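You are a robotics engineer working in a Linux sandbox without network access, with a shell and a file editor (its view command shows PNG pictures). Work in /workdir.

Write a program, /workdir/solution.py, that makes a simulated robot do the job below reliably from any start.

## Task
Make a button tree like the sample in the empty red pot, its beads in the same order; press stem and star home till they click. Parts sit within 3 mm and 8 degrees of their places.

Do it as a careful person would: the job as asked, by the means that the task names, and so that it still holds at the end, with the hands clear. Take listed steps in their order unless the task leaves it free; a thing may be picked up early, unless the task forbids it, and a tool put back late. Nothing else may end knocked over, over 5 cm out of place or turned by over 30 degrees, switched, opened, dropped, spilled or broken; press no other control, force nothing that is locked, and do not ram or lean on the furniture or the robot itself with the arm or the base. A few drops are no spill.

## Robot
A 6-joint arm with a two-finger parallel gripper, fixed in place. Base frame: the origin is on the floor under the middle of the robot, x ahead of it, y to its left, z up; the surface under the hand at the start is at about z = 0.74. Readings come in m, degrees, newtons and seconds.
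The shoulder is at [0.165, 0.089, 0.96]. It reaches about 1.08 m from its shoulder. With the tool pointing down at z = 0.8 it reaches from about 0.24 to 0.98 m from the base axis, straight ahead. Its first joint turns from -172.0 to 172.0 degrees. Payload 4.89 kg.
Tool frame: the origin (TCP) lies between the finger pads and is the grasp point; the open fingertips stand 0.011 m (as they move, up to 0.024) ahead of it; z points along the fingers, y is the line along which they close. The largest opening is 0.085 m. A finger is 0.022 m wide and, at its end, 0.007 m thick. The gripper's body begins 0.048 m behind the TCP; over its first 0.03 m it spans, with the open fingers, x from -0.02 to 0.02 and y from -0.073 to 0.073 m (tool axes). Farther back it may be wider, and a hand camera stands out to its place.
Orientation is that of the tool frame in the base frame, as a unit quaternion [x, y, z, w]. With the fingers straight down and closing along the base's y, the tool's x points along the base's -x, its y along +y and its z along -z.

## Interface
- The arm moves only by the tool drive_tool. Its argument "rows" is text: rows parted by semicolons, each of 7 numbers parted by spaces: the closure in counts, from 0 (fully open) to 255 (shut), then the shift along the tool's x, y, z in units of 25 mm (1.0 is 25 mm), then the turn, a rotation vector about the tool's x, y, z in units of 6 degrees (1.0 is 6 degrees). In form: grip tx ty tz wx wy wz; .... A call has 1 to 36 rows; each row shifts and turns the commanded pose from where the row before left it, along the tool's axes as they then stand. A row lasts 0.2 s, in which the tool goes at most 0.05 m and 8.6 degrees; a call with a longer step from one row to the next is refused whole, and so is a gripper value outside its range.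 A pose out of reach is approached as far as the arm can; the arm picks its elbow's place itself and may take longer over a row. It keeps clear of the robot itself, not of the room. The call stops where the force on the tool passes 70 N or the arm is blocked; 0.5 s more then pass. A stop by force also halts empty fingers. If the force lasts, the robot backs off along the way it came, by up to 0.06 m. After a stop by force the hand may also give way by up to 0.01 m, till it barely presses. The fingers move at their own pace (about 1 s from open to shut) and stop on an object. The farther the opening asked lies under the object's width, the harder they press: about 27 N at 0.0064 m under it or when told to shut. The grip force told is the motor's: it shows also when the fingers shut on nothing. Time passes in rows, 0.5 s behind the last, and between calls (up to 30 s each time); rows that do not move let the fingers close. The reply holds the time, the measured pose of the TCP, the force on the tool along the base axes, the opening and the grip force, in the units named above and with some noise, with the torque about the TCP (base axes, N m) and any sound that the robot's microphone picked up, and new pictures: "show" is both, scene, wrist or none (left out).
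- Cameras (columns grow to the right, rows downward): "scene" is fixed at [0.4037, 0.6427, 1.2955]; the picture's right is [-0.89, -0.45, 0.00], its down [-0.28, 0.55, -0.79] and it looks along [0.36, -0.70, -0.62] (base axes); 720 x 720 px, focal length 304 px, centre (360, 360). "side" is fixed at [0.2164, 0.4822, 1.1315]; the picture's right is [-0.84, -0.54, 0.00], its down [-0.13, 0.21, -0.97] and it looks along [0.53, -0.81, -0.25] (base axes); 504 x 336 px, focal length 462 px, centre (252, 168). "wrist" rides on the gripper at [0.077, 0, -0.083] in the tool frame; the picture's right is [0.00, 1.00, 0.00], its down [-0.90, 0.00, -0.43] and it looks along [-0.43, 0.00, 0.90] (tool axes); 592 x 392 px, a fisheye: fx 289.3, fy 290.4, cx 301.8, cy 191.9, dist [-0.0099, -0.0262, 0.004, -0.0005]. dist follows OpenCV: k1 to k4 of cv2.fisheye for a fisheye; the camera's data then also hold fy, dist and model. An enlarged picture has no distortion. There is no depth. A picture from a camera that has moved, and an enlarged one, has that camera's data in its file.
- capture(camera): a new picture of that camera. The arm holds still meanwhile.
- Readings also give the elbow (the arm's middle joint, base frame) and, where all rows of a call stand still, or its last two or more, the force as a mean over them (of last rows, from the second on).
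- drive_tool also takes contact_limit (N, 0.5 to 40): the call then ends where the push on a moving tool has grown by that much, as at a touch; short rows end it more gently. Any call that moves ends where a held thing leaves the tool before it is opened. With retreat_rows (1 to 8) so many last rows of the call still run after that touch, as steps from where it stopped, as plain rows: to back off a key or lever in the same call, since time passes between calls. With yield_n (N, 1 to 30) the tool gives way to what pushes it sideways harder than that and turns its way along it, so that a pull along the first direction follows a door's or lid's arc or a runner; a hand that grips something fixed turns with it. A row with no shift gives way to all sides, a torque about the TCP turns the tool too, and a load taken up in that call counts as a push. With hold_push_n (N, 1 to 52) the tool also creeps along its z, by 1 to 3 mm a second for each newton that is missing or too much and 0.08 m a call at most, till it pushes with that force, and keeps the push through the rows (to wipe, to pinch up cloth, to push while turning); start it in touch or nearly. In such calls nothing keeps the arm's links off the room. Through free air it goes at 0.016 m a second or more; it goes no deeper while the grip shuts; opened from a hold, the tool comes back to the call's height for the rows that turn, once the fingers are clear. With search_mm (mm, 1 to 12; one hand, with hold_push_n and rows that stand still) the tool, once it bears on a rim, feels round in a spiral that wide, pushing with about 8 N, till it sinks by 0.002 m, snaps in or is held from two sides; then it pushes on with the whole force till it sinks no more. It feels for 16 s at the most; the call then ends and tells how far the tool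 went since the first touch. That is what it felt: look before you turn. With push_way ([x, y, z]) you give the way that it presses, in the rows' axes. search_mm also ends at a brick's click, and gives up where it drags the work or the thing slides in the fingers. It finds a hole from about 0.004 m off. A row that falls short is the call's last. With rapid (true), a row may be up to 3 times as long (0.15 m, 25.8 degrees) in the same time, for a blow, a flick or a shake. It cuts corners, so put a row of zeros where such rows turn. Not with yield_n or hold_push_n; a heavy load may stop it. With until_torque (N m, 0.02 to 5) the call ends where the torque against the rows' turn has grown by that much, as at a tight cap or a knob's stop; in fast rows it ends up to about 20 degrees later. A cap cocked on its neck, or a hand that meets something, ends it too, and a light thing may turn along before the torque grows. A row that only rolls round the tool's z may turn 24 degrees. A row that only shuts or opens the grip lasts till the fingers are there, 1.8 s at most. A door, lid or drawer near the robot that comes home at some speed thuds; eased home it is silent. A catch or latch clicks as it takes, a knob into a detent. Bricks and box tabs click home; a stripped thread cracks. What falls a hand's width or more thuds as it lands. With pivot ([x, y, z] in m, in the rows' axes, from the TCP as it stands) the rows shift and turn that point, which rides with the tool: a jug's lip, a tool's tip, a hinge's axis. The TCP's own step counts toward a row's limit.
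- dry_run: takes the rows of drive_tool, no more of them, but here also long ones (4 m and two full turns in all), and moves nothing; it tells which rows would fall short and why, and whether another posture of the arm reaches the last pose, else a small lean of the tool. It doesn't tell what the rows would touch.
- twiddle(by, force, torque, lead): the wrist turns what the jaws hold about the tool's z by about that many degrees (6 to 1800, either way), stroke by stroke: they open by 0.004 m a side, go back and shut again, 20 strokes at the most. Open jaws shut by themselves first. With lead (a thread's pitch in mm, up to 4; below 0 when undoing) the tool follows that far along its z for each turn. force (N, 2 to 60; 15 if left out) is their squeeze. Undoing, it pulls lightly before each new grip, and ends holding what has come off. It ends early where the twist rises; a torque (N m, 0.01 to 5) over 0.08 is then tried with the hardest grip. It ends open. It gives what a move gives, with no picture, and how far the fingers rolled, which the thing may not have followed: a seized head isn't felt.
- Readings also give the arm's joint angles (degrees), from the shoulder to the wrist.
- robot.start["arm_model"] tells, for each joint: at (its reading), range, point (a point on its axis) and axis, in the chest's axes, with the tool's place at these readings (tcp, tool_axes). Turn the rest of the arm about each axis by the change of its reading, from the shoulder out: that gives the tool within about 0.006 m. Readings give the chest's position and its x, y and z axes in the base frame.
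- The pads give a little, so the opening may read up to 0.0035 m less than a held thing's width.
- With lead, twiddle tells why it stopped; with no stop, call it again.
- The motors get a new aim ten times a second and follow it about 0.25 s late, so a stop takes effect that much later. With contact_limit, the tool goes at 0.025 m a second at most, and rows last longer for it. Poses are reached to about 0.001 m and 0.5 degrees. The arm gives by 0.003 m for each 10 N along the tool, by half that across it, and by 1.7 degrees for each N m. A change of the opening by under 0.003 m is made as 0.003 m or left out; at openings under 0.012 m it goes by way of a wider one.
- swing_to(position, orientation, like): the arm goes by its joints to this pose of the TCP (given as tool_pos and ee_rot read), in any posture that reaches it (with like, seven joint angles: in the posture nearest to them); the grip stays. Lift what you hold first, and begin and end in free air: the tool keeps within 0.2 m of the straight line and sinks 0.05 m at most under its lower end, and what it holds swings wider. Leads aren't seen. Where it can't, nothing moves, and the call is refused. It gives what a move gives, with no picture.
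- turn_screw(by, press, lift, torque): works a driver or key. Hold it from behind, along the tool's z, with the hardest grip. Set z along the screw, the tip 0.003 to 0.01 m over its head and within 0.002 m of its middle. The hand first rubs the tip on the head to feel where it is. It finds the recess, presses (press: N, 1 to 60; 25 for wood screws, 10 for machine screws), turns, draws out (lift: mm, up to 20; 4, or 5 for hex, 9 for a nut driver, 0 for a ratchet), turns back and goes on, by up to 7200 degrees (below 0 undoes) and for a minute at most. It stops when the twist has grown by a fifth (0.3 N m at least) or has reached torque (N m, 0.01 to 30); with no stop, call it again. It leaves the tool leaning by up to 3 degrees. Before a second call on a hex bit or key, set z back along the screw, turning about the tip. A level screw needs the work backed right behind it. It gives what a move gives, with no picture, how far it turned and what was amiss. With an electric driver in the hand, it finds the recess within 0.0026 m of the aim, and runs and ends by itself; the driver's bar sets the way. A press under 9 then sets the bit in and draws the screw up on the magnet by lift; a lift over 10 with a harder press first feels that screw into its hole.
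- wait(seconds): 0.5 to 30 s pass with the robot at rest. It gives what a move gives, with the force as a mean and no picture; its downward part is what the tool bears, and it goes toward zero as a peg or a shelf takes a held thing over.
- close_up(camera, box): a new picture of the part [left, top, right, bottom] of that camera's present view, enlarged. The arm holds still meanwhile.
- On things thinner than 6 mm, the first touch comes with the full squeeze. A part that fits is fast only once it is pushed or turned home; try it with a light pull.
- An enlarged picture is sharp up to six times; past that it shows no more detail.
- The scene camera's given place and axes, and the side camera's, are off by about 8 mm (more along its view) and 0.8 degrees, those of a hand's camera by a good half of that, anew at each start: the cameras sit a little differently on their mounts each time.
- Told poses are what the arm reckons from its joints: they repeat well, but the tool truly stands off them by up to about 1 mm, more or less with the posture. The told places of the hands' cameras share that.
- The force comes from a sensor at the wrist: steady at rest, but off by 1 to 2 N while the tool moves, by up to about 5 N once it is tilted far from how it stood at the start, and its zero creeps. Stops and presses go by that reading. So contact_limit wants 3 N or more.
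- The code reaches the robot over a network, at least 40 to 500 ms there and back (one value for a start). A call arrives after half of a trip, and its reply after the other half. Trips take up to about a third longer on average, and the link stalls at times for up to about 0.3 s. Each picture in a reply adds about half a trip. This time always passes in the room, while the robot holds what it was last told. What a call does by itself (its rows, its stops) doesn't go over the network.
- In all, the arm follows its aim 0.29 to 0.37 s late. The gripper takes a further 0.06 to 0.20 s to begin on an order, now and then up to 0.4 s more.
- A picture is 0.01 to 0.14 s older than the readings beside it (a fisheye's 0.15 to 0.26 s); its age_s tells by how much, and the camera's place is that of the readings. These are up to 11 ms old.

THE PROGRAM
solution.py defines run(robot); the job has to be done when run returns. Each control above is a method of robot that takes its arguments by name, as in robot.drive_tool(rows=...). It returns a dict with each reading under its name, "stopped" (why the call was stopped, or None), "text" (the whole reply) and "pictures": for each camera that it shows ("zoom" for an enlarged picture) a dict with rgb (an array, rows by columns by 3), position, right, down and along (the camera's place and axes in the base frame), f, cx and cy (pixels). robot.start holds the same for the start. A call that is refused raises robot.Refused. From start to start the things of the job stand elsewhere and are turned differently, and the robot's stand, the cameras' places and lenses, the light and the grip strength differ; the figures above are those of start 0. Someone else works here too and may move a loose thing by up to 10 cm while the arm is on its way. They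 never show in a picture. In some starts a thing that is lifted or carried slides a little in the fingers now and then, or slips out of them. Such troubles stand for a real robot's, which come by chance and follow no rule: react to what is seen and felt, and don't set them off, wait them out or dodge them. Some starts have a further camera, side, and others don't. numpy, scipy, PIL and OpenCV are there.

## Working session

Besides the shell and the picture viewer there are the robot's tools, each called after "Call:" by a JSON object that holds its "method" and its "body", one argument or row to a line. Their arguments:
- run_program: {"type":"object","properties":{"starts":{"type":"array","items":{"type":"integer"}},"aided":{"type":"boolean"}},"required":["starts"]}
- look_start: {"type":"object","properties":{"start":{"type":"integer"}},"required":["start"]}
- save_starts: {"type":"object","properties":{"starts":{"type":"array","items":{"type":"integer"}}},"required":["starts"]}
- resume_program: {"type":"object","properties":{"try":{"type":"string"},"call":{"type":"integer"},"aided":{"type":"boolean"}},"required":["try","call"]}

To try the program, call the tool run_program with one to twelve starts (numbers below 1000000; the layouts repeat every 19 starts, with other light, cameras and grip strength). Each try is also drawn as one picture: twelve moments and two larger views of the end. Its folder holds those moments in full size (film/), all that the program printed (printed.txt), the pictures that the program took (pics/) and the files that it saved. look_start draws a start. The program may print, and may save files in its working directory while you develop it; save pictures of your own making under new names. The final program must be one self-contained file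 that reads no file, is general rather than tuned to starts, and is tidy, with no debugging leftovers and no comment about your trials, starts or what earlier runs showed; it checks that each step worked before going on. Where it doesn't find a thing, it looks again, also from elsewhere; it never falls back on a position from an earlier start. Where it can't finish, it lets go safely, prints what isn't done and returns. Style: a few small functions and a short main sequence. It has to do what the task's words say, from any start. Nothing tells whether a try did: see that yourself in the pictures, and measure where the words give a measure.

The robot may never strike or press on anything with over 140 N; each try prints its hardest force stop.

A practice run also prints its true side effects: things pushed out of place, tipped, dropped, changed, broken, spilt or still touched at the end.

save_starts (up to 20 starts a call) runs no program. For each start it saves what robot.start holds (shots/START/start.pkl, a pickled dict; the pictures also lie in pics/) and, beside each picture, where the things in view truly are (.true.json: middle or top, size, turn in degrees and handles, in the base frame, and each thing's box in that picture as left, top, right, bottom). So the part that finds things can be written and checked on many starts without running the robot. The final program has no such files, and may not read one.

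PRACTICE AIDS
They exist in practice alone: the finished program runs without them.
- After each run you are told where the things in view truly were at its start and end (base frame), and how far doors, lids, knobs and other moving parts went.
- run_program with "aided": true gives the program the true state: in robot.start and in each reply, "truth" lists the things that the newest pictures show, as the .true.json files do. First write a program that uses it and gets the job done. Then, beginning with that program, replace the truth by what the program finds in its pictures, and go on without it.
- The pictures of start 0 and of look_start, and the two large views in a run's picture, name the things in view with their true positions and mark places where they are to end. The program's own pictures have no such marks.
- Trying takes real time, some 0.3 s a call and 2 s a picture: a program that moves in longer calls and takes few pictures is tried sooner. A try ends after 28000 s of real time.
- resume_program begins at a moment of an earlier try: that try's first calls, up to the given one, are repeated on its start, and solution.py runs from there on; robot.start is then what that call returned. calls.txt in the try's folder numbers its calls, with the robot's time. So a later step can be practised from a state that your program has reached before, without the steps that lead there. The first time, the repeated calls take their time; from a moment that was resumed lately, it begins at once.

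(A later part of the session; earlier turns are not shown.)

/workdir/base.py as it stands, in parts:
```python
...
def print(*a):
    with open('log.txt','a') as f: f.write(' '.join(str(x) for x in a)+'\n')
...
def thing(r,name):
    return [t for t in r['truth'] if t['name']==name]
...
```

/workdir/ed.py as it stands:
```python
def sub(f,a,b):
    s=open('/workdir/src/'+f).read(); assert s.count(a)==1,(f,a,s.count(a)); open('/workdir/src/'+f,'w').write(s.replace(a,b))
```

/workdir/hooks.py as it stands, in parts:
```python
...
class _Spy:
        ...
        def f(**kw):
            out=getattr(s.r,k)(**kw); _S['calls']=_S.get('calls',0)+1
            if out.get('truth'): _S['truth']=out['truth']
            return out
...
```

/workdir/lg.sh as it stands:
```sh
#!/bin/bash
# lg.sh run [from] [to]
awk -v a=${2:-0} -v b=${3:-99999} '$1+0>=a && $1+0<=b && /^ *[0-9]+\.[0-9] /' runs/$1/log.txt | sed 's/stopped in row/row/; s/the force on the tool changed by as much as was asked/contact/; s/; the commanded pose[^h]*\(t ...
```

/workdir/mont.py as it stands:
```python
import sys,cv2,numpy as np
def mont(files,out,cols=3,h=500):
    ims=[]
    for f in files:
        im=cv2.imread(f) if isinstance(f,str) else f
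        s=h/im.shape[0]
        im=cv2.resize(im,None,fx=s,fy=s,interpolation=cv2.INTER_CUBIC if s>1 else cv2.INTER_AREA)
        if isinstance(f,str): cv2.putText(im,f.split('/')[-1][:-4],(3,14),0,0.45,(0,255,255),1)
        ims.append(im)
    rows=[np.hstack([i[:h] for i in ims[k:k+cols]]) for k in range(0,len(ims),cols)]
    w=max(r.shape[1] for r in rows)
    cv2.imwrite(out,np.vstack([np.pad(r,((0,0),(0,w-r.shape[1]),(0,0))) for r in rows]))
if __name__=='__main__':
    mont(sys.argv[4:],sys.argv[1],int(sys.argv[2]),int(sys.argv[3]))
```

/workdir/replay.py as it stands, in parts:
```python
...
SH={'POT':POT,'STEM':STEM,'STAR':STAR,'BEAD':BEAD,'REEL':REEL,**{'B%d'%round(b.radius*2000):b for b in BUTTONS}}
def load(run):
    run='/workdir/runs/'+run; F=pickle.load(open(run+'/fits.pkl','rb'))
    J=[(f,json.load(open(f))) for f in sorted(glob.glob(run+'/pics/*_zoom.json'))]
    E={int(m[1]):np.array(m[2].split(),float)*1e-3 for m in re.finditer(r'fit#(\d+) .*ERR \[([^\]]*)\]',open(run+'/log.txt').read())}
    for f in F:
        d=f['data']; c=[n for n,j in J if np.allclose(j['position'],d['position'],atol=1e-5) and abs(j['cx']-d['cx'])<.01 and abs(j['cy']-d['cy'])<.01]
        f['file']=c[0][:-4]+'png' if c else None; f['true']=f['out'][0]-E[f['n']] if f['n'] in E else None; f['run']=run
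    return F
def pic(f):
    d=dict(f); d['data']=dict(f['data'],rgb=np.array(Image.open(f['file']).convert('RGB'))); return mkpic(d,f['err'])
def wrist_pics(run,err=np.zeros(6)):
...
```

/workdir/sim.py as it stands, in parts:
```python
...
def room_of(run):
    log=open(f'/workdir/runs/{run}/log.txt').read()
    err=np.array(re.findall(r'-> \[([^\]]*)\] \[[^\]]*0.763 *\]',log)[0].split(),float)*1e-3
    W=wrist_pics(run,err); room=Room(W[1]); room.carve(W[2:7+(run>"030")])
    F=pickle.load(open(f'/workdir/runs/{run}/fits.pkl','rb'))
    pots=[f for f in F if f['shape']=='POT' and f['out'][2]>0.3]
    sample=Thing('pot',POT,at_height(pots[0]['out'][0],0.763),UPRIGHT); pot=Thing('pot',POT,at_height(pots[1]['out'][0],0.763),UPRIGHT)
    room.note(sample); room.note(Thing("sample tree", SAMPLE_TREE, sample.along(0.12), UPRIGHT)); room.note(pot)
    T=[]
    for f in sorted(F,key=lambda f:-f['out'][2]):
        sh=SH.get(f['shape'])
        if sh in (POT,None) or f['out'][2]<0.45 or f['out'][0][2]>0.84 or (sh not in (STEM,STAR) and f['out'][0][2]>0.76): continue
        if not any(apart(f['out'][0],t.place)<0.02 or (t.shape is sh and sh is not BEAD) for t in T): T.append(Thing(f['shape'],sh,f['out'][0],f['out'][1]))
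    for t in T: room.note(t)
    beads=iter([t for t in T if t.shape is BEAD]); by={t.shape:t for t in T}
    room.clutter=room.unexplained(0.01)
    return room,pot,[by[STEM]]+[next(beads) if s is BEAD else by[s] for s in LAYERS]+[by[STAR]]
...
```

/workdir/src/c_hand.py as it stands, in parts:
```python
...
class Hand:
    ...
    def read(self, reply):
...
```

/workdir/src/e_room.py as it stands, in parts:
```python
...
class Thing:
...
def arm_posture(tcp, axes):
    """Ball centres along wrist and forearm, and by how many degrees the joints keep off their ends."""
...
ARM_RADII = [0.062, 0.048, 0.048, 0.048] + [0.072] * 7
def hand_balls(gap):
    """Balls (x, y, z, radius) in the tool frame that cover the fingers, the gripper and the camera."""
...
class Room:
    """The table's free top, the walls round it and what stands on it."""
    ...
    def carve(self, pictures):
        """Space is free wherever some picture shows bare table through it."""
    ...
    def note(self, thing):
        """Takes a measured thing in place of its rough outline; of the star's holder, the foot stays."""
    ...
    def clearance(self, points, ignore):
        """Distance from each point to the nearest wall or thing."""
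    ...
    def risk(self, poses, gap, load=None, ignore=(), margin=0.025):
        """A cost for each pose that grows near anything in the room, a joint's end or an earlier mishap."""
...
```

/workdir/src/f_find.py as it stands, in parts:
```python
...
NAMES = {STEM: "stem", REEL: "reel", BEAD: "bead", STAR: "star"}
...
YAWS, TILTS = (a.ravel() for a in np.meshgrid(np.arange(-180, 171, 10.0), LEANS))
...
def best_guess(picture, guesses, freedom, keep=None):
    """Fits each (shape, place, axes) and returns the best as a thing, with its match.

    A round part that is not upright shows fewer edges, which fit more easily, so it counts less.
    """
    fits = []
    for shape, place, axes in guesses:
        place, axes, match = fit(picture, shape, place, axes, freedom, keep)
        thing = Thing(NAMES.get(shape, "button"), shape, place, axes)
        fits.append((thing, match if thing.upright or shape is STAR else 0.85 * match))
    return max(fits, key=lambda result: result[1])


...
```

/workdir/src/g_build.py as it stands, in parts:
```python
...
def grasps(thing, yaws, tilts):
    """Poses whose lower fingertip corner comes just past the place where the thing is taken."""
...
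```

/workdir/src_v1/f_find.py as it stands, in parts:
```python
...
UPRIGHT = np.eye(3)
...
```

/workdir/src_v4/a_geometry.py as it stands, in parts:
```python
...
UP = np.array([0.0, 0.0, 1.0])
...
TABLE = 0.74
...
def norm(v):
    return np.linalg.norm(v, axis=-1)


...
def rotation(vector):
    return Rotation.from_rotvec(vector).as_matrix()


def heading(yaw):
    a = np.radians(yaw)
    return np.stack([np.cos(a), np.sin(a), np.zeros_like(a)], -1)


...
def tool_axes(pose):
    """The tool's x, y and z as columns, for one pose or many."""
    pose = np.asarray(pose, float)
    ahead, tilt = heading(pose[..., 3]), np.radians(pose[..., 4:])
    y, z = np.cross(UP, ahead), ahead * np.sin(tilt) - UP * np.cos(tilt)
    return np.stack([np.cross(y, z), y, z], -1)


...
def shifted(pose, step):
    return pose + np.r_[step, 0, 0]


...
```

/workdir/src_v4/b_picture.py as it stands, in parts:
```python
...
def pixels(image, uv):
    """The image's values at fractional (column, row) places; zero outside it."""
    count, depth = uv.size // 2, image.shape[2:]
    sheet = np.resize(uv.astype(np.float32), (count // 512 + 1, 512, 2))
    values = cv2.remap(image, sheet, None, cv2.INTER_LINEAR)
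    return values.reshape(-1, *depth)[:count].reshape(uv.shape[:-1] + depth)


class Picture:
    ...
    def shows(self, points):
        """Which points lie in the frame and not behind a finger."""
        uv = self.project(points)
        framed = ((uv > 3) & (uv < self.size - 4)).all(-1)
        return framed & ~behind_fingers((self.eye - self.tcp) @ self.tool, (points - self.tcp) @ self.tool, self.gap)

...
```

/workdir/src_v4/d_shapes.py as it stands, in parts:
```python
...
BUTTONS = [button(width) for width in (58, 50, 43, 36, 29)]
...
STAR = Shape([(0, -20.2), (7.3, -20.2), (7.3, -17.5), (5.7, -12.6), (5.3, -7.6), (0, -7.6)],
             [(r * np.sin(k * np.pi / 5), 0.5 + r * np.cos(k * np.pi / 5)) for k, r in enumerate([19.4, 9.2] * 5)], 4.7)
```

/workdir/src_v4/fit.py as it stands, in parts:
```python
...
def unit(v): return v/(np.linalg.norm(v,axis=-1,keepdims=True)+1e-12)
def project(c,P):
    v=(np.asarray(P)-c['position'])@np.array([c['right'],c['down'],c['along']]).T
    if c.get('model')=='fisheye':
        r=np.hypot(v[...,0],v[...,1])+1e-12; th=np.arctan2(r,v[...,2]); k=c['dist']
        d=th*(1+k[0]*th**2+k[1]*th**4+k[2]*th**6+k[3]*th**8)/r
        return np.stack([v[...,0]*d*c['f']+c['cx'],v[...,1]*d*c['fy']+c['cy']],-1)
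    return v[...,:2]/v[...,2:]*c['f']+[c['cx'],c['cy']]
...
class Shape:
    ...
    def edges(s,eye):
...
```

```bash
cd /workdir && ./lg.sh 034_start207 240 500 | grep -v "fit#.*m=0.[0-2]" | cut -c1-150 | head -120; ./lg.sh 034_start210 425 475
```

```text
 240.9 fit#95 STEM m=0.52 at [ 0.8016 -0.0974 0.855 ] moved [0.3 0.6 0. ] ax [-0.3 0.4] ERR [-0.4 -0.4 0. ] tilt 0
 240.9 go [ 0.8013 -0.0967 1.0074 0. -0.1107] call 101
 243.8 fit#96 REEL m=0.69 at [ 0.8016 -0.0966 0.9864] moved [0. 0. 0.2] ax [ 0.1 -0. ] ERR [-0.4 -0.6 0.4] tilt 0
 246.3 lower [ 0.8012 -0.0967 0.951 ] 0.003 call 104
 248.3 -> foot off [-0.1 -0.1 -0.6] F [-0.2 -0.2 0. ]
 248.3 lower [ 0.8012 -0.0967 0.936 ] 0.001 call 105
 252.7 -> foot off [-0.1 0. -0.3] F [-0.1 -0.6 0. ]
 252.7 lower [ 0.8013 -0.098 0.8688] 0.003 call 106
 258.8 -> foot off [-0.6 -0.6 -0.1] F [-0.2 -0.4 -0.1]
 263.4 sits_on ('reel', ([ 0.6502, -0.0332, 0.753 ])) -0.11459140623778596 call 109
 263.4 go [ 0.768 -0.098 0.92 0. 30. ] call 109
 267.2 fit#97 REEL m=0.74 at [ 0.801 -0.0974 0.7991] moved [-0.3 0.6 0.1] ax [0. 0.] ERR [-1. -0.4 0.1] tilt 0
 267.2 add ('button', ([ 0.9483, -0.4009, 0.7445])) call 111
 269.3 go [ 0.9478 -0.3998 0.8023 -70. 25. ] call 112
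 275.2 fit#98 B58 m=0.67 at [ 0.9486 -0.4005 0.7445] moved [0.4 0.4 0. ] ax [0. 0.] ERR [-0.4 -0.5 -0.5] tilt 0
 284.4 put_on ('button', ([ 0.9486, -0.4005, 0.7445])) call 118
 284.4 start_on 0.0 call 118
 284.4 look_at_top 0.14900000000000002 0.0 call 118
 284.4 go [ 0.8284 -0.0967 1.0147 0. 10. ] call 118
 289.0 fit#99 STEM m=0.55 at [ 0.8019 -0.0985 0.855 ] moved [ 0.6 -0.5 0. ] ax [ 0.2 -0.5] ERR [-0.1 -0.5 0. ] tilt 1
 289.0 go [ 0.8007 -0.0992 0.996 0. 24.8572] call 120
 292.2 fit#100 B58 m=0.64 at [ 0.801 -0.099 0.9777] moved [-1. 0.3 0.3] ax [0.4 0.1] ERR [-1. -0. 0.7] tilt 0
 292.2 fit#101 B58 m=0.78 at [ 0.8011 -0.099 0.9777] moved [-1. 0.3 0.2] ax [-0.4 -0.1] ERR [-0.9 -0. 0.7] tilt 0
 292.2 lay_aside ('button', ([ 0.9486, -0.4005, 0.7445])) call 122
 292.2 set_down call 122
 292.2 go [ 0.6289 0.0041 0.8064 -60. -60. ] call 122
 303.4 stop: row 17: contact heard None F [ 0.5 -0.3 1.9] pose [ 0.6285 0.0035 0.775 -60.2132 -59.984 ] gap 0.0576
 307.5 !!! lay_aside Failed: the button has to be taken anew
 307.5 !!! put_on Failed: the button has to be taken anew
 307.5 sits_on ('button', ([0.62, 0.02, 0.74])) -60.213203526946465 call 126
 307.5 go [ 0.7894 -0.0775 0.9315 -60. 25. ] call 126
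 312.5 -> NOT ON
 312.5 sits_on ('button', ([0.62, 0.02, 0.74])) -9.836531234272101 call 128
 312.5 go [ 0.7779 -0.0939 0.9315 -10. 25. ] call 128
 316.9 -> NOT ON
 316.9 look_at_top 0.20000354663769448 0.0 call 130
 316.9 go [ 0.8079 -0.0992 1.0609 0. 10. ] call 130
 320.5 fit#104 STEM m=0.55 at [ 0.802 -0.0986 0.855 ] moved [ 0.7 -0.6 0. ] ax [ 0.2 -0.4] ERR [-0. -0.6 0. ] tilt 1
 320.5 find_again ('button', ([0.62, 0.02, 0.74])) call 132
 320.5 survey 0.0 call 132
 320.5 go [ 0.5 0. 1.18 0. 15. ] call 132
 325.1 go [ 0.5038 -0.1275 1.1138 0. -20. ] call 134
 328.5 go [ 0.7042 -0.2432 1.1231 0. -10. ] call 136
 332.4 go [ 0.8478 -0.2432 1.1067 0. 10. ] call 138
 335.9 go [ 0.8802 -0.0118 1.1151 0. 5. ] call 140
 339.7 go [ 0.7042 -0.0118 1.1231 0. -10. ] call 142
 343.4 -> [ 0.338 -0.4495] [1.139 0.604] [ 0.8225 -0.1275 0.74 ]
 343.4 identify [0.615 0.0175 0.74 ] call 144
 343.4 go [0.5861 0.0175 0.9741 0. 5. ] call 144
 348.1 fit#112 B58 m=0.53 at [0.618 0.0205 0.769 ] moved [3. 3. 0.] ax [-28.9 49.5] ERR [-1. -0.5 0. ] tilt 90
 348.1 fit#113 B58 m=0.56 at [0.6179 0.0205 0.769 ] moved [2.9 3. 0. ] ax [-28.9 49.5] ERR [-1.1 -0.5 0. ] tilt 90
 348.1 fit#118 B58 m=0.77 at [0.618 0.0205 0.769 ] moved [3. 3. 0.] ax [ 28.8 -49.5] ERR [-1. -0.5 0. ] tilt 90
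 348.1 fit#119 B58 m=0.77 at [0.618 0.0205 0.769 ] moved [3. 3. 0.] ax [ 28.8 -49.5] ERR [-1. -0.5 0. ] tilt 90
 348.1 -> button [0.18 0.53 0.29] [ 0.5 -0.86 0. ]
 352.9 go [ 0.6225 0.0127 0.8186 -239.7809 45. ] call 147
 358.8 fit#122 B58 m=0.56 at [0.6179 0.0206 0.769 ] moved [-0.1 0.1 0. ] ax [ 29.2 -49.3] ERR [-1.1 -0.4 0. ] tilt 90
 368.4 put_on ('button', ([0.6179, 0.0206, 0.769 ])) call 153
 368.4 start_on 50.0 call 153
 368.4 look_at_top 0.14900000000000002 50.0 call 153
 368.4 go [ 0.8198 -0.0784 1.0147 50. 10. ] call 153
 373.0 fit#123 STEM m=0.50 at [ 0.8019 -0.0985 0.855 ] moved [ 0.6 -0.5 0. ] ax [ 0.1 -0.5] ERR [-0.1 -0.5 0. ] tilt 1
 373.0 go [ 0.8082 -0.0919 0.9866 50. -44.8573] call 155
 377.2 fit#124 B58 m=0.67 at [ 0.8005 -0.0993 0.9772] moved [-0.9 0.1 -0.2] ax [-0. -0.1] ERR [-1.5 -0.3 -0.8] tilt 1
 377.2 fit#125 B58 m=0.80 at [ 0.8005 -0.0993 0.9772] moved [-0.9 0.1 -0.2] ax [-0. -0.1] ERR [-1.5 -0.3 -0.8] tilt 1
 377.2 lay_aside ('button', ([0.6179, 0.0206, 0.769 ])) call 157
 377.2 set_down call 157
 377.2 go [ 0.6189 0.0091 0.8125 80. 55. ] call 157
 388.9 stop: row 20: contact heard None F [ 0.9 -1.1 0.4] pose [ 0.6197 0.0093 0.7773 79.9145 54.7576] gap 0.0576
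 392.9 !!! lay_aside Failed: the button has to be taken anew
 392.9 !!! put_on Failed: the button has to be taken anew
 392.9 sits_on ('button', ([0.62, 0.02, 0.74])) 79.93990186668313 call 161
 392.9 go [ 0.7972 -0.1213 0.9315 80. 25. ] call 161
 397.9 -> NOT ON
 397.9 sits_on ('button', ([0.62, 0.02, 0.74])) 130.1293977721485 call 163
 397.9 go [ 0.8165 -0.1161 0.9315 130. 25. ] call 163
 402.4 -> NOT ON
 402.4 look_at_top 0.20000302918273638 0.0 call 165
 402.4 go [ 0.8077 -0.0992 1.0609 0. 10. ] call 165
 408.7 fit#128 STEM m=0.54 at [ 0.8018 -0.0986 0.855 ] moved [ 0.5 -0.6 0. ] ax [ 0.2 -0.5] ERR [-0.2 -0.6 0. ] tilt 1
 408.7 find_again ('button', ([0.62, 0.02, 0.74])) call 167
 408.7 survey 0.0 call 167
 408.7 go [ 0.5 0. 1.18 0. 15. ] call 167
 413.3 go [ 0.5038 -0.1275 1.1138 0. -20. ] call 169
 416.8 go [ 0.7042 -0.2432 1.1231 0. -10. ] call 171
 420.6 go [ 0.8478 -0.2432 1.1067 0. 10. ] call 173
 424.1 go [ 0.8802 -0.0118 1.1151 0. 5. ] call 175
 428.0 go [ 0.7042 -0.0118 1.1231 0. -10. ] call 177
 431.6 -> [ 0.338 -0.4495] [1.1415 0.604 ] [ 0.8225 -0.1275 0.74 ]
 431.6 identify [ 0.615 -0.0075 0.74 ] call 179
 431.6 go [ 0.5861 -0.0075 0.9741 0. 5. ] call 179
 436.3 fit#130 B58 m=0.47 at [ 0.6159 -0.0058 0.7445] moved [0.9 1.7 0. ] ax [0. 0.] ERR [-1.1 -0.8 0.5] tilt 180
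 436.3 fit#144 B58 m=0.72 at [ 0.6159 -0.0058 0.7445] moved [0.9 1.7 0. ] ax [0. 0.] ERR [-1.1 -0.8 0.5] tilt 180
 436.3 -> button [0.15 0.57 0.28] [ 0. 0. -1.]
 441.4 go [ 0.6251 -0.0168 0.7993 -50. -60. ] call 182
 446.3 fit#145 B58 m=0.86 at [ 0.6159 -0.0053 0.7445] moved [0. 0.5 0. ] ax [0. 0.] ERR [-1.1 -0.3 0.5] tilt 180
 455.7 put_on ('button', ([ 0.6159, -0.0053, 0.7445])) call 188
 455.7 lay_aside ('button', ([ 0.6159, -0.0053, 0.7445])) call 188
 455.7 set_down call 188
 455.7 go [ 0.6166 0.0009 0.8129 80. 50. ] call 188
 468.0 stop: row 20: contact heard None F [ 1.1 -1.2 0.9] pose [ 0.6172 0.0006 0.7778 79.8728 50.0175] gap 0.0576
 472.0 !!! lay_aside Failed: the button has to be taken anew
 472.0 !!! put_on Failed: the button has to be taken anew
 472.0 sits_on ('button', ([0.62, 0.02, 0.74])) 79.90042548492242 call 192
 472.0 go [ 0.7972 -0.1213 0.9315 80. 25. ] call 192
 477.1 -> NOT ON
 477.1 sits_on ('button', ([0.62, 0.02, 0.74])) 130.09969650539452 call 194
 477.1 go [ 0.8165 -0.1161 0.9315 130. 25. ] call 194
 481.5 -> NOT ON
 481.5 look_at_top 0.20000366949286041 0.0 call 196
 481.5 go [ 0.8078 -0.0994 1.0609 0. 10. ] call 196
 487.9 fit#148 STEM m=0.55 at [ 0.8019 -0.0985 0.855 ] moved [ 0.6 -0.5 0. ] ax [ 0.1 -0.4] ERR [-0.1 -0.5 0. ] tilt 1
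 487.9 find_again ('button', ([0.62, 0.02, 0.74])) call 198
 487.9 survey 0.0 call 198
 487.9 go [ 0.5 0. 1.18 0. 15. ] call 198
 492.5 go [ 0.5038 -0.1275 1.1138 0. -20. ] call 200
 495.9 go [ 0.7042 -0.2432 1.1231 0. -10. ] call 202
 499.8 go [ 0.8478 -0.2432 1.1067 0. 10. ] call 204
 428.0 sits_on ('bead', ([ 0.4783, -0.0212, 0.748 ])) -0.34331529187763904 call 177
 428.0 go [ 0.6982 -0.1642 0.97 0. 30. ] call 177
 431.3 fit#107 BEAD m=0.51 at [ 0.7313 -0.1636 0.8535] moved [-0.1 0.5 -0.5] ax [0. 0.] ERR [-0.7 1.4 -0.5] tilt 0
 431.3 add ('button', ([ 0.9188, -0.4402, 0.7445])) call 179
 433.2 go [ 0.918 -0.438 0.8048 -70. 25. ] call 180
 438.8 fit#108 B43 m=0.45 at [ 0.9189 -0.4395 0.7445] moved [0.1 0.7 0. ] ax [0. 0.] ERR [-1.1 2.5 -0.5] tilt 0
 448.3 put_on ('button', ([ 0.9189, -0.4395, 0.7445])) call 186
 448.3 start_on 0.0 call 186
 448.3 look_at_top 0.14900000000000002 0.0 call 186
 448.3 go [ 0.7588 -0.1638 1.0147 0. 10. ] call 186
 452.8 fit#109 STEM m=0.58 at [ 0.7315 -0.164 0.855 ] moved [0.1 0.2 0. ] ax [0.1 0.1] ERR [-0.5 1. 0. ] tilt 0
 452.8 go [ 0.7294 -0.1637 0.9983 0. 24.8758] call 188
 455.8 fit#110 B43 m=0.71 at [ 0.7331 -0.1629 0.9758] moved [ 2.2 1. -1.8] ax [ 0.4 -0.1] ERR [ 0.1 1.1 -1.2] tilt 0
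 455.8 fit#111 B43 m=0.84 at [ 0.7331 -0.1629 0.9758] moved [ 2.2 0.9 -1.8] ax [-0.5 0.1] ERR [ 0.1 1.1 -1.2] tilt 0
 455.8 lay_aside ('button', ([ 0.9189, -0.4395, 0.7445])) call 190
 455.8 set_down call 190
 455.8 go [ 0.6152 -0.0816 0.8031 -100. -60. ] call 190
 468.6 stop: row 20: contact heard None F [-0.7 3.6 2.4] pose [ 0.6154 -0.0813 0.7675 -100.1531 -59.8843] gap 0.0425
 472.5 !!! lay_aside Failed: the button has to be taken anew
 472.5 !!! put_on Failed: the button has to be taken anew
 472.5 sits_on ('button', ([ 0.62, -0.06, 0.74])) -100.04863486101914 call 194
 472.5 go [ 0.7355 -0.1408 0.9815 -100. 25. ] call 194
```

View /workdir/runs/034_start200/pics/330_wrist.png

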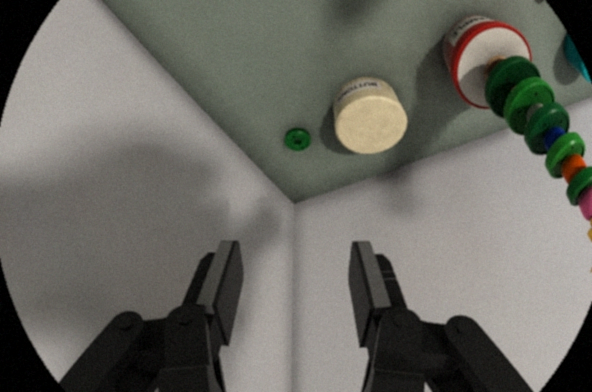

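```bash
cd /workdir && cat replay.py dev.py; cat /tmp/sf2.py | head -40; ls runs | sed 's/_.*//' | sort | uniq -c | tr '\n' ' '
```

```text
from dev import *
import re,os,sys,time
from PIL import Image
SH={'POT':POT,'STEM':STEM,'STAR':STAR,'BEAD':BEAD,'REEL':REEL,**{'B%d'%round(b.radius*2000):b for b in BUTTONS}}
def load(run):
    run='/workdir/runs/'+run; F=pickle.load(open(run+'/fits.pkl','rb'))
    J=[(f,json.load(open(f))) for f in sorted(glob.glob(run+'/pics/*_zoom.json'))]
    E={int(m[1]):np.array(m[2].split(),float)*1e-3 for m in re.finditer(r'fit#(\d+) .*ERR \[([^\]]*)\]',open(run+'/log.txt').read())}
    for f in F:
        d=f['data']; c=[n for n,j in J if np.allclose(j['position'],d['position'],atol=1e-5) and abs(j['cx']-d['cx'])<.01 and abs(j['cy']-d['cy'])<.01]
        f['file']=c[0][:-4]+'png' if c else None; f['true']=f['out'][0]-E[f['n']] if f['n'] in E else None; f['run']=run
    return F
def pic(f):
    d=dict(f); d['data']=dict(f['data'],rgb=np.array(Image.open(f['file']).convert('RGB'))); return mkpic(d,f['err'])
def wrist_pics(run,err=np.zeros(6)):
    run='/workdir/runs/'+run; out=[]; fs=sorted(glob.glob(run+'/pics/*_wrist.json'))
    def cam(j): return np.array([j[k] for k in('right','down','along')]).T
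    Rc=np.array([[0,1,0],[-.9026,0,-.4305],[-.4305,0,.9026]]).T
    for f in fs:
        j=json.load(open(f)); j={k:(np.array(v) if isinstance(v,list) else v) for k,v in j.items()}; j['rgb']=np.array(Image.open(f[:-4]+'png').convert('RGB'))
        tool=Rotation.from_matrix(cam(j)@Rc.T).as_matrix()
        out.append(mkpic(dict(gap=0.085 if len(out)<8 else 0.025,tcp=j['position']-tool@CAMERA,tool=tool,data=j),err))
    return out
import pickle,glob,types,json
src=''.join(open(f).read() for f in sorted(glob.glob('/workdir/src/[a-z]_*.py')))
exec(src)
from mont import mont
np.set_printoptions(precision=4,suppress=True,linewidth=170)
I3=np.eye(3)
def mkpic(d,err=np.zeros(6)):
    h=types.SimpleNamespace(gap=d['gap'],pose=np.r_[d['tcp'],0,0],axes=d['tool'],camera_error=np.array(err))
    return Picture(d['data'],h)
def from_reply(r,err=np.zeros(6)):
    return mkpic(dict(gap=r['finger_gap'],tcp=np.array(r['tool_pos']),tool=Rotation.from_quat(r['ee_rot']).as_matrix(),data=list(r['pictures'].values())[0]),err)
def draw(pic,shape,p,R,scale=1,im=None,keep=None):
    if im is None: im=cv2.resize(pic.rgb[:,:,::-1],None,fx=scale,fy=scale,interpolation=cv2.INTER_CUBIC)
    pts,_=shape.edges((pic.eye-p)@R); P=p+pts@R.T
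    P=P[pic.shows(P)&(keep(P) if keep else True)]
    for u,v in (pic.project(P)+0.5)*scale-0.5: cv2.circle(im,(int(u*16),int(v*16)),12,(255,255,0),-1,cv2.LINE_AA,4)
    return im
def rect(pic,o,ex,ey,nx,ny,res=1e-4,grid=5):
    a,b=np.meshgrid(np.arange(-nx,nx+res/2,res),np.arange(ny,-ny-res/2,-res))
    im=pixels(pic.rgb,pic.project(o+a[...,None]*ex+b[...,None]*ey))[:,:,::-1].copy()
    for k in range(-100,101):
        u=int(round((k*1e-3+nx)/res)); v=int(round((ny-k*1e-3)/res)); L=12 if k%5==0 else 5
        cv2.line(im,(u,0),(u,L),(255,255,0)); cv2.line(im,(0,v),(L,v),(255,255,0))
        if k%grid==0:
            cv2.putText(im,str(k),(u-6,24),0,0.35,(255,255,0)); cv2.putText(im,str(k),(14,v+4),0,0.35,(255,255,0))
            for j in range(-100,101,grid): cv2.circle(im,(u,int(round((ny-j*1e-3)/res))),1,(255,255,0),-1)
    return im
import sys; sys.path.insert(0,'/workdir')
from replay import *
for run in sys.argv[1:]:
    for f in load(run):
        if f['shape']=='STEM' and f['place'][2]>0.89 and f['gap']<0.01 and f['out'][2]>0.3 and f['file']:
            p=pic(f); foot=lambda pl,ax: ((pl-0.093*ax[:,2]-(f['place']-0.093*f['axes'][:,2]))*1e3@f['tool']).round(1)
            o=[fit(p,STEM,f['place'],f['axes'],f['freedom'],lambda P:P[:,2]<k) for k in (0.04,-0.03)]
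            print(run,f['n'],'old',foot(*f['out'][:2]),'%.2f'%f['out'][2],*[(foot(*x[:2]),'%.2f'%x[2]) for x in o])
      1 002       1 003       1 004       1 005       6 006       1 007       1 008       2 009       1 010       4 011       3 012       4 013       1 014       1 015       1 016       5 017       1 018       1 019       1 020       5 021       6 022       8 026       8 027       6 028       6 029       6 030       6 031      10 032       2 033      12 034 
```

```bash
cd /workdir && cat > /tmp/fl.py <<'E'
import sys; sys.path.insert(0,'/workdir')
from replay import *
import os
rows=[]
for run in sorted(os.listdir('/workdir/runs')):
    if run[:3]<'026' or not os.path.exists(f'/workdir/runs/{run}/fits.pkl'): continue
    log=open(f'/workdir/runs/{run}/log.txt').read()
    tilt={int(m[1]):int(m[2]) for m in re.finditer(r'fit#(\d+) .*tilt (\d+)',log)}
    F=load(run)
    for a,b in zip(F,F[1:]):
        if a['shape'][0]=='B' and a['shape']!='BEAD' and b['shape']==a['shape'] and a['place'][2]>0.94 and a['call']==b['call'] and len(a['freedom'])==5 and a['file']:
            if a['axes'][2,2]<0: a,b=b,a
            sh=SH[a['shape']]; p=pic(a)
            def sc(f,keep):
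                pl,ax,_=f['out']; pts,tg=sh.edges((p.eye-pl)@ax); u=p.shows(pl+pts@ax.T)&keep(pts)
                e=p.project(pl+[pts[u],pts[u]+1e-4*tg[u]]@ax.T); du,dv=unit(e[1]-e[0]).T
                return (pixels(p.edges[3],e[0])*np.stack([dv**2-du**2,-2*du*dv],-1)).sum(-1).mean()
            r=lambda P:norm(P[:,:2])
            rec=sc(a,lambda P:(r(P)>0.006)&(r(P)<sh.radius-0.002))
            tl=np.degrees(np.arccos(-a['tool'][2,2]))
            rows.append((run,a['n'],a['shape'],tilt.get(a['n']),a['out'][2],b['out'][2],rec,tl))
pickle.dump(rows,open('/tmp/fl.pkl','wb'))
up=[r for r in rows if r[3] is not None and r[3]<90]; dn=[r for r in rows if r[3] is not None and r[3]>90]
print(len(up),len(dn))
print('ratio up/flip',np.percentile([r[4]/r[5] for r in up],[0,2,10,50,100]),'rec',np.percentile([r[6] for r in up],[0,2,10,50,100]))
for r in sorted(up,key=lambda r:r[4]/r[5])[:8]+dn: print(r[:4],np.round(r[4:],2),round(r[4]/r[5],2))
E
python3 /tmp/fl.py
```

```text
138 0
ratio up/flip [0.8228 0.8541 0.902  0.9537 1.0212] rec [0.4179 0.5143 0.5771 0.676  0.7873]
('034_start207', 100, 'B58', 0) [ 0.64  0.78  0.42 24.6 ] 0.82
('034_start207', 124, 'B58', 1) [ 0.67  0.8   0.52 44.85] 0.84
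('034_start210', 110, 'B43', 0) [ 0.71  0.84  0.48 24.71] 0.84
('034_start211', 90, 'B58', 0) [0.66 0.77 0.57 0.34] 0.86
('032_start7', 129, 'B36', 0) [0.65 0.74 0.59 5.05] 0.88
('031_start118', 123, 'B36', 0) [0.65 0.74 0.51 0.23] 0.88
('031_start118', 105, 'B50', 0) [0.67 0.76 0.57 0.41] 0.89
('034_start209', 94, 'B58', 0) [0.69 0.78 0.62 9.76] 0.89
```

```bash
cd /workdir && cat > /tmp/fl2.py <<'E'
import sys; sys.path.insert(0,'/workdir')
from replay import *
import os,collections
for run in sorted(os.listdir('/workdir/runs')):
    if run[:3]<'019' or not os.path.exists(f'/workdir/runs/{run}/fits.pkl'): continue
    log=open(f'/workdir/runs/{run}/log.txt').read()
    tilt={int(m[1]):int(m[2]) for m in re.finditer(r'fit#(\d+) .*tilt (\d+)',log)}
    F=pickle.load(open(f'/workdir/runs/{run}/fits.pkl','rb')) or []
    G=collections.defaultdict(list)
    for f in F: G[f.get('call'),f['shape']].append(f)
    for (c,s),g in G.items():
        if s[0]=='B' and s!='BEAD' and len(g)>3 and len(g)<20 and any(f['axes'][2,2]<-.9 for f in g):
            m=lambda t:max([f['out'][2] for f in g if t(f['axes'][2,2])],default=0)
            u,d,sd=m(lambda z:z>.9),m(lambda z:z<-.9),m(lambda z:abs(z)<.9)
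            if max(u,d,sd)>0.4: print(run,g[0]['n'],s,'tilt',tilt.get(g[0]['n']),'up %.2f flip %.2f side %.2f ratio %.2f'%(u,d,sd,u/d))
E
python3 /tmp/fl2.py
```

```text
021_start14 94 B50 tilt 0 up 0.78 flip 0.80 side 0.23 ratio 0.98
021_start15 103 B43 tilt 180 up 0.49 flip 0.76 side 0.19 ratio 0.64
021_start15 124 B43 tilt 0 up 0.73 flip 0.74 side 0.21 ratio 0.99
021_start15 154 B36 tilt 0 up 0.74 flip 0.74 side 0.22 ratio 1.01
021_start16 85 B58 tilt 0 up 0.77 flip 0.74 side 0.20 ratio 1.04
022_start17 100 B50 tilt 0 up 0.79 flip 0.80 side 0.25 ratio 0.99
022_start5 119 B29 tilt 0 up 0.79 flip 0.78 side 0.26 ratio 1.01
027_start118 96 B58 tilt 0 up 0.82 flip 0.82 side 0.14 ratio 1.00
028_start1 122 B50 tilt 90 up 0.12 flip 0.13 side 0.68 ratio 0.97
028_start1 143 B50 tilt 90 up 0.14 flip 0.14 side 0.67 ratio 0.98
028_start1 164 B50 tilt 90 up 0.11 flip 0.12 side 0.66 ratio 0.85
028_start1 185 B50 tilt 90 up 0.12 flip 0.15 side 0.65 ratio 0.80
028_start1 206 B50 tilt 90 up 0.12 flip 0.13 side 0.67 ratio 0.87
028_start1 227 B50 tilt 90 up 0.13 flip 0.11 side 0.66 ratio 1.16
028_start1 248 B50 tilt 90 up 0.12 flip 0.13 side 0.65 ratio 0.90
028_start1 269 B50 tilt 90 up 0.12 flip 0.15 side 0.68 ratio 0.84
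028_start1 290 B50 tilt 90 up 0.13 flip 0.12 side 0.66 ratio 1.07
028_start1 311 B50 tilt 90 up 0.11 flip 0.12 side 0.66 ratio 0.89
028_start1 332 B50 tilt 90 up 0.11 flip 0.14 side 0.66 ratio 0.83
028_start11 124 B50 tilt 0 up 0.83 flip 0.86 side 0.24 ratio 0.97
028_start11 154 B43 tilt 180 up 0.52 flip 0.81 side 0.21 ratio 0.65
028_start11 177 B43 tilt 0 up 0.80 flip 0.79 side 0.24 ratio 1.01
028_start11 259 B29 tilt 90 up 0.16 flip 0.18 side 0.66 ratio 0.90
028_start11 279 B29 tilt 90 up 0.18 flip 0.18 side 0.66 ratio 0.96
028_start11 299 B29 tilt 90 up 0.13 flip 0.15 side 0.67 ratio 0.83
028_start11 319 B29 tilt 90 up 0.18 flip 0.16 side 0.66 ratio 1.11
028_start11 339 B29 tilt 90 up 0.15 flip 0.16 side 0.66 ratio 0.93
028_start11 359 B29 tilt 90 up 0.14 flip 0.17 side 0.64 ratio 0.87
028_start11 379 B29 tilt 90 up 0.19 flip 0.19 side 0.66 ratio 1.02
028_start11 399 B29 tilt 90 up 0.18 flip 0.20 side 0.67 ratio 0.91
028_start11 419 B29 tilt 90 up 0.17 flip 0.20 side 0.67 ratio 0.85
028_start11 439 B29 tilt 90 up 0.17 flip 0.17 side 0.66 ratio 0.97
028_start11 459 B29 tilt 90 up 0.15 flip 0.14 side 0.68 ratio 1.04
029_start5 134 B29 tilt 0 up 0.79 flip 0.79 side 0.29 ratio 1.00
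030_start1 95 B58 tilt 0 up 0.75 flip 0.73 side 0.18 ratio 1.02
030_start1 127 B50 tilt 0 up 0.77 flip 0.80 side 0.21 ratio 0.96
030_start1 162 B36 tilt 0 up 0.78 flip 0.80 side 0.23 ratio 0.98
030_start1 228 B29 tilt 0 up 0.80 flip 0.79 side 0.25 ratio 1.02
030_start11 98 B58 tilt 180 up 0.46 flip 0.76 side 0.15 ratio 0.61
030_start11 120 B58 tilt 0 up 0.79 flip 0.80 side 0.20 ratio 0.99
030_start11 161 B43 tilt 0 up 0.82 flip 0.82 side 0.25 ratio 1.00
030_start11 192 B36 tilt 0 up 0.83 flip 0.86 side 0.26 ratio 0.96
030_start11 259 B29 tilt 180 up 0.44 flip 0.73 side 0.29 ratio 0.60
030_start7 111 B50 tilt 0 up 0.74 flip 0.74 side 0.20 ratio 1.01
030_start7 141 B43 tilt 180 up 0.47 flip 0.70 side 0.19 ratio 0.67
030_start7 164 B43 tilt 0 up 0.73 flip 0.72 side 0.19 ratio 1.03
034_start200 134 B29 tilt 0 up 0.66 flip 0.67 side 0.37 ratio 1.00
034_start204 96 B58 tilt 0 up 0.81 flip 0.81 side 0.19 ratio 1.00
034_start205 96 B58 tilt 0 up 0.73 flip 0.70 side 0.17 ratio 1.03
034_start205 155 B29 tilt 0 up 0.76 flip 0.76 side 0.24 ratio 0.99
034_start205 177 B29 tilt 0 up 0.76 flip 0.76 side 0.23 ratio 1.01
034_start207 105 B58 tilt 90 up 0.18 flip 0.22 side 0.77 ratio 0.82
034_start207 130 B58 tilt 180 up 0.47 flip 0.72 side 0.15 ratio 0.65
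034_start207 150 B58 tilt 0 up 0.74 flip 0.73 side 0.17 ratio 1.02
034_start209 136 B29 tilt 0 up 0.77 flip 0.73 side 0.31 ratio 1.05
034_start210 115 B43 tilt 90 up 0.17 flip 0.18 side 0.59 ratio 0.95
```

```bash
cd /workdir && python3 - <<'E'
from ed import sub
sub('f_find.py','''    A round part that is not upright shows fewer edges, which fit more easily, so it counts less.
''','''    A round part on its side or back shows fewer edges, which fit more easily, so it counts less.
''')
sub('f_find.py','''        thing = Thing(NAMES.get(shape, "button"), shape, place, axes)
        fits.append((thing, match if thing.upright or shape is STAR else 0.85 * match))
''','''        weight = 1 if shape is STAR else np.interp(axes[2, 2], [-1, 0, 1], [0.75, 0.85, 1])
        fits.append((Thing(NAMES.get(shape, "button"), shape, place, axes), weight * match))
''')
E
cat > /tmp/r200.py <<'E'
import sys; sys.path.insert(0,'/workdir')
from replay import *
err=np.array([-1.5464,2.5239,11.7379,1.919,-4.3496,-4.6361])*1e-3
P=wrist_pics('034_start200',err); print(len(P))
room=Room(P[0]); room.carve(P[-9:]); print(room.low,room.high)
th=Thing('button',BUTTONS[4],np.array([1.0393,-0.428,0.7445]),UPRIGHT); room.note(th)
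for share in (0,-1,-1.5,-2):
    poses=grasps(th,YAWS,TILTS); poses[:,:3]+=share*0.007*heading(YAWS)
    arm,spare=arm_posture(poses[:,:3],tool_axes(poses))
    r=room.risk(poses,0.039,ignore=[th])
    k=np.argsort(-spare)[:4]; print(share,[(poses[i,3:],round(spare[i],1),int(r[i]),(arm[i,:,2]-TABLE-ARM_RADII).min().round(3)) for i in k])
E
python3 /tmp/r200.py
```

```text
17
[ 0.3405 -0.497 ] [1.1465 0.604 ]
0 [(array([-20.,  60.]), np.float64(11.6), 10498, np.float64(-0.019)), (array([-20.,  55.]), np.float64(10.7), 10351, np.float64(0.005)), (array([-30.,  60.]), np.float64(10.0), 10651, np.float64(-0.019)), (array([-30.,  55.]), np.float64(9.1), 10521, np.float64(0.005))]
-1 [(array([-20.,  60.]), np.float64(15.7), 10486, np.float64(-0.019)), (array([-20.,  55.]), np.float64(14.9), 10335, np.float64(0.005)), (array([-30.,  60.]), np.float64(14.3), 10600, np.float64(-0.02)), (array([-30.,  55.]), np.float64(13.5), 10541, np.float64(0.004))]
-1.5 [(array([-20.,  60.]), np.float64(17.5), 10485, np.float64(-0.019)), (array([-20.,  55.]), np.float64(16.8), 10332, np.float64(0.005)), (array([-30.,  60.]), np.float64(16.2), 10576, np.float64(-0.02)), (array([-30.,  55.]), np.float64(15.5), 10537, np.float64(0.004))]
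-2 [(array([-20.,  60.]), np.float64(19.3), 10491, np.float64(-0.019)), (array([-20.,  55.]), np.float64(18.6), 10333, np.float64(0.005)), (array([-30.,  60.]), np.float64(18.0), 10554, np.float64(-0.02)), (array([-30.,  55.]), np.float64(17.3), 10527, np.float64(0.004))]
```

```bash
cd /workdir && cat >> /tmp/r200.py <<'E'
def detail(poses,gap):
    balls=hand_balls(gap); tcp,axes=poses[...,:3],tool_axes(poses); arm,spare=arm_posture(tcp,axes)
    c=np.concatenate([tcp[...,None,:]+balls[:,:3]@np.swapaxes(axes,-1,-2),arm],-2); rad=np.r_[balls[:,3],ARM_RADII]
    ot=c[...,2]-TABLE+0.025*(np.arange(len(rad))<10)
    return room.clearance(c,[th])-rad,ot-rad,spare,c
poses=grasps(th,YAWS,TILTS)
cl,ot,sp,c=detail(poses,0.039)
ok=np.flatnonzero(sp>-8)
for i in ok[np.argsort(-np.minimum(cl.min(1),ot.min(1))[ok])][:25]:
    j=cl[i].argmin(); print(poses[i,3:],'spare %.1f'%sp[i],'clear %.3f'%cl[i].min(),j,c[i,j],'table %.3f'%ot[i].min())
im=(room.field<0.001).sum(2)*6; im=np.uint8(np.clip(im,0,255))
im=cv2.resize(im[40:230,60:220][::-1,::-1],None,fx=4,fy=4,interpolation=0); cv2.imwrite('/tmp/h.png',im)
E
python3 /tmp/r200.py | tail -25
```

```text
[160. -45.] spare -2.7 clear -0.023 22 [ 0.7057 -0.4126  0.8759] table 0.027
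[-20.  45.] spare 1.4 clear -0.023 22 [ 0.7057 -0.4126  0.8759] table 0.011
[-30.  45.] spare -0.8 clear -0.030 22 [ 0.7216 -0.3899  0.8742] table 0.011
[170. -50.] spare 5.0 clear -0.036 21 [ 0.7198 -0.4615  0.8436] table 0.027
[-10.  50.] spare 5.0 clear -0.036 21 [ 0.7198 -0.4615  0.8436] table -0.001
[-10.  55.] spare 8.2 clear -0.037 21 [ 0.7099 -0.4618  0.8197] table -0.013
[170. -55.] spare 3.6 clear -0.037 21 [ 0.7099 -0.4618  0.8197] table 0.008
[-10.  45.] spare -2.2 clear -0.037 21 [ 0.7317 -0.462   0.8669] table 0.011
[170. -45.] spare -2.2 clear -0.037 21 [ 0.7317 -0.462   0.8669] table 0.027
[-20.  50.] spare 7.6 clear -0.037 22 [ 0.6962 -0.4104  0.8567] table -0.001
[160. -50.] spare -3.4 clear -0.037 22 [ 0.6962 -0.4104  0.8567] table 0.027
[140. -50.] spare -4.7 clear -0.044 22 [ 0.7348 -0.3623  0.8532] table 0.027
[-40.  50.] spare -1.6 clear -0.044 22 [ 0.7348 -0.3623  0.8532] table -0.001
[170. -60.] spare 1.9 clear -0.048 20 [ 0.7407 -0.3983  0.7983] table -0.017
[-10.  60.] spare 8.8 clear -0.048 20 [ 0.7407 -0.3983  0.7983] table -0.025
[-20.  55.] spare 10.7 clear -0.048 22 [ 0.6885 -0.4089  0.8356] table -0.013
[160. -55.] spare -4.1 clear -0.048 22 [ 0.6885 -0.4089  0.8356] table 0.005
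[-30.  50.] spare 5.9 clear -0.050 22 [ 0.7138 -0.3855  0.8553] table -0.001
[140. -55.] spare -5.3 clear -0.052 22 [ 0.7303 -0.3569  0.8325] table 0.006
[-40.  55.] spare 2.3 clear -0.052 22 [ 0.7303 -0.3569  0.8325] table -0.013
[-20.  60.] spare 11.6 clear -0.059 22 [ 0.6824 -0.4082  0.8131] table -0.025
[160. -60.] spare -5.0 clear -0.059 22 [ 0.6824 -0.4082  0.8131] table -0.019
[140. -60.] spare -6.1 clear -0.063 21 [ 0.7664 -0.3727  0.7935] table -0.018
[-40.  60.] spare 2.9 clear -0.063 21 [ 0.7664 -0.3727  0.7935] table -0.025
[-180.  -50.] spare -4.4 clear -0.064 21 [ 0.7111 -0.4893  0.8488] table 0.027
```

View /tmp/h.png

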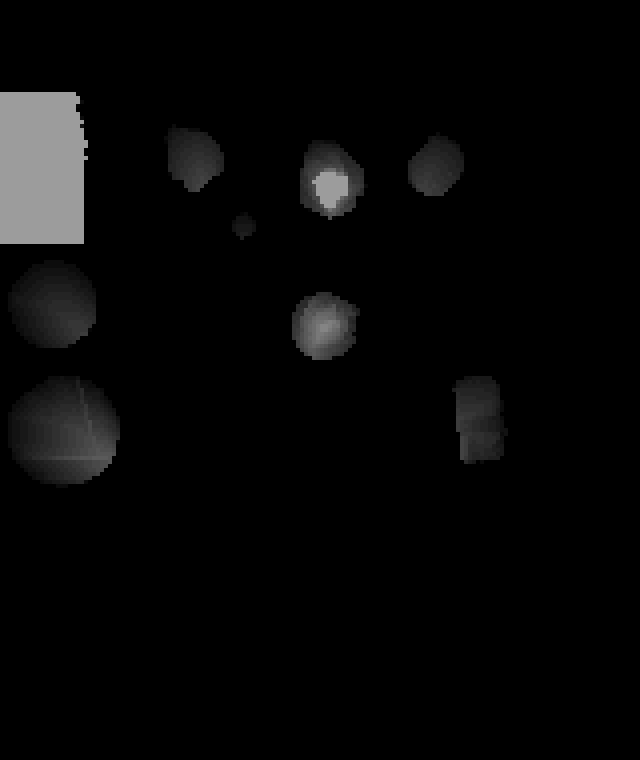

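```bash
cd /workdir && cat > /tmp/r200.py <<'E'
import sys; sys.path.insert(0,'/workdir')
from replay import *
err=np.array([-1.5464,2.5239,11.7379,1.919,-4.3496,-4.6361])*1e-3
P=wrist_pics('034_start200',err)
room=Room(P[0]); room.carve(P[-9:])
th=Thing('button',BUTTONS[4],np.array([1.0393,-0.428,0.7445]),UPRIGHT); room.note(th)
room.note(Thing('star',STAR,np.array([0.698,-0.402,0.786]),rotation(UP*0.07)))
def detail(poses,gap):
    balls=hand_balls(gap); tcp,axes=poses[...,:3],tool_axes(poses); arm,spare=arm_posture(tcp,axes)
    c=np.concatenate([tcp[...,None,:]+balls[:,:3]@np.swapaxes(axes,-1,-2),arm],-2); rad=np.r_[balls[:,3],ARM_RADII]
    ot=c[...,2]-TABLE+0.025*(np.arange(len(rad))<10)
    return room.clearance(c,[th])-rad,ot-rad,spare,c
Y,T=(a.ravel() for a in np.meshgrid(np.arange(-40,0,2.5),np.arange(35,50,1.25)))
for share in (0,-1):
  poses=grasps(th,Y,T); poses[:,:3]+=share*0.007*heading(Y)
  D=[detail(shifted(poses,UP*0.04*s),0.039) for s in (0,.5,1)]
  cl=np.min([d[0] for d in D],0); ot=D[0][1]; sp=np.min([d[2] for d in D],0)
  ok=np.flatnonzero(sp>-4)
  for i in ok[np.argsort(-np.minimum(cl.min(1),ot.min(1))[ok])][:10]:
    j=cl[i].argmin(); print(share,poses[i,3:],'spare %.1f'%sp[i],'clear %.3f'%cl[i].min(),j,D[0][3][i,j],'table %.3f'%ot[i].min())
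E
python3 /tmp/r200.py; grep -h "ARM_RADII =" src_v*/e_room.py
```

```text
0 [-20.    46.25] spare 3.4 clear -0.013 4 [ 1.0045 -0.3645  0.8045] table 0.008
0 [-20.  45.] spare 1.4 clear -0.013 4 [ 1.0058 -0.3649  0.8056] table 0.011
0 [-20.    43.75] spare -1.2 clear -0.013 4 [ 1.0071 -0.3654  0.8067] table 0.014
0 [-20.   47.5] spare 5.1 clear -0.014 21 [ 0.7388 -0.4353  0.8525] table 0.005
0 [-22.5  47.5] spare 5.0 clear -0.015 21 [ 0.7429 -0.4288  0.8521] table 0.005
0 [-22.5   46.25] spare 3.4 clear -0.015 4 [ 1.0073 -0.363   0.8045] table 0.008
0 [-22.5  45. ] spare 1.3 clear -0.016 4 [ 1.0086 -0.3635  0.8056] table 0.011
0 [-22.5   43.75] spare -1.2 clear -0.016 4 [ 1.0099 -0.3641  0.8067] table 0.014
0 [-25.    43.75] spare -1.6 clear -0.016 4 [ 1.0127 -0.3629  0.8067] table 0.014
0 [-27.5   43.75] spare -2.5 clear -0.016 4 [ 1.0156 -0.3618  0.8067] table 0.014
-1 [-20.  45.] spare 7.5 clear -0.010 4 [ 0.9992 -0.3625  0.8056] table 0.011
-1 [-20.    43.75] spare 5.8 clear -0.011 4 [ 1.0006 -0.363   0.8067] table 0.014
-1 [-20.   42.5] spare 3.7 clear -0.011 4 [ 1.0019 -0.3635  0.8077] table 0.017
-1 [-20.    41.25] spare 1.2 clear -0.012 4 [ 1.0033 -0.364   0.8087] table 0.020
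-1 [-20.    46.25] spare 9.0 clear -0.012 21 [ 0.7347 -0.4333  0.8579] table 0.008
-1 [-20.  40.] spare -2.0 clear -0.013 4 [ 1.0048 -0.3646  0.8097] table 0.022
-1 [-22.5   46.25] spare 9.0 clear -0.013 4 [ 1.0008 -0.3603  0.8045] table 0.008
-1 [-22.5  45. ] spare 7.5 clear -0.013 4 [ 1.0021 -0.3609  0.8056] table 0.011
-1 [-22.5   43.75] spare 5.8 clear -0.014 4 [ 1.0034 -0.3614  0.8067] table 0.014
-1 [-22.5  42.5] spare 3.7 clear -0.014 4 [ 1.0048 -0.362   0.8077] table 0.017
ARM_RADII = [0.062, 0.062, 0.045, 0.052, 0.045, 0.045, 0.05, 0.065]
ARM_RADII = [0.062, 0.062, 0.045, 0.052, 0.045, 0.045, 0.05, 0.065]
ARM_RADII = [0.062, 0.048, 0.048, 0.048] + [0.072] * 7
ARM_RADII = [0.062, 0.048, 0.048, 0.048] + [0.072] * 7
```

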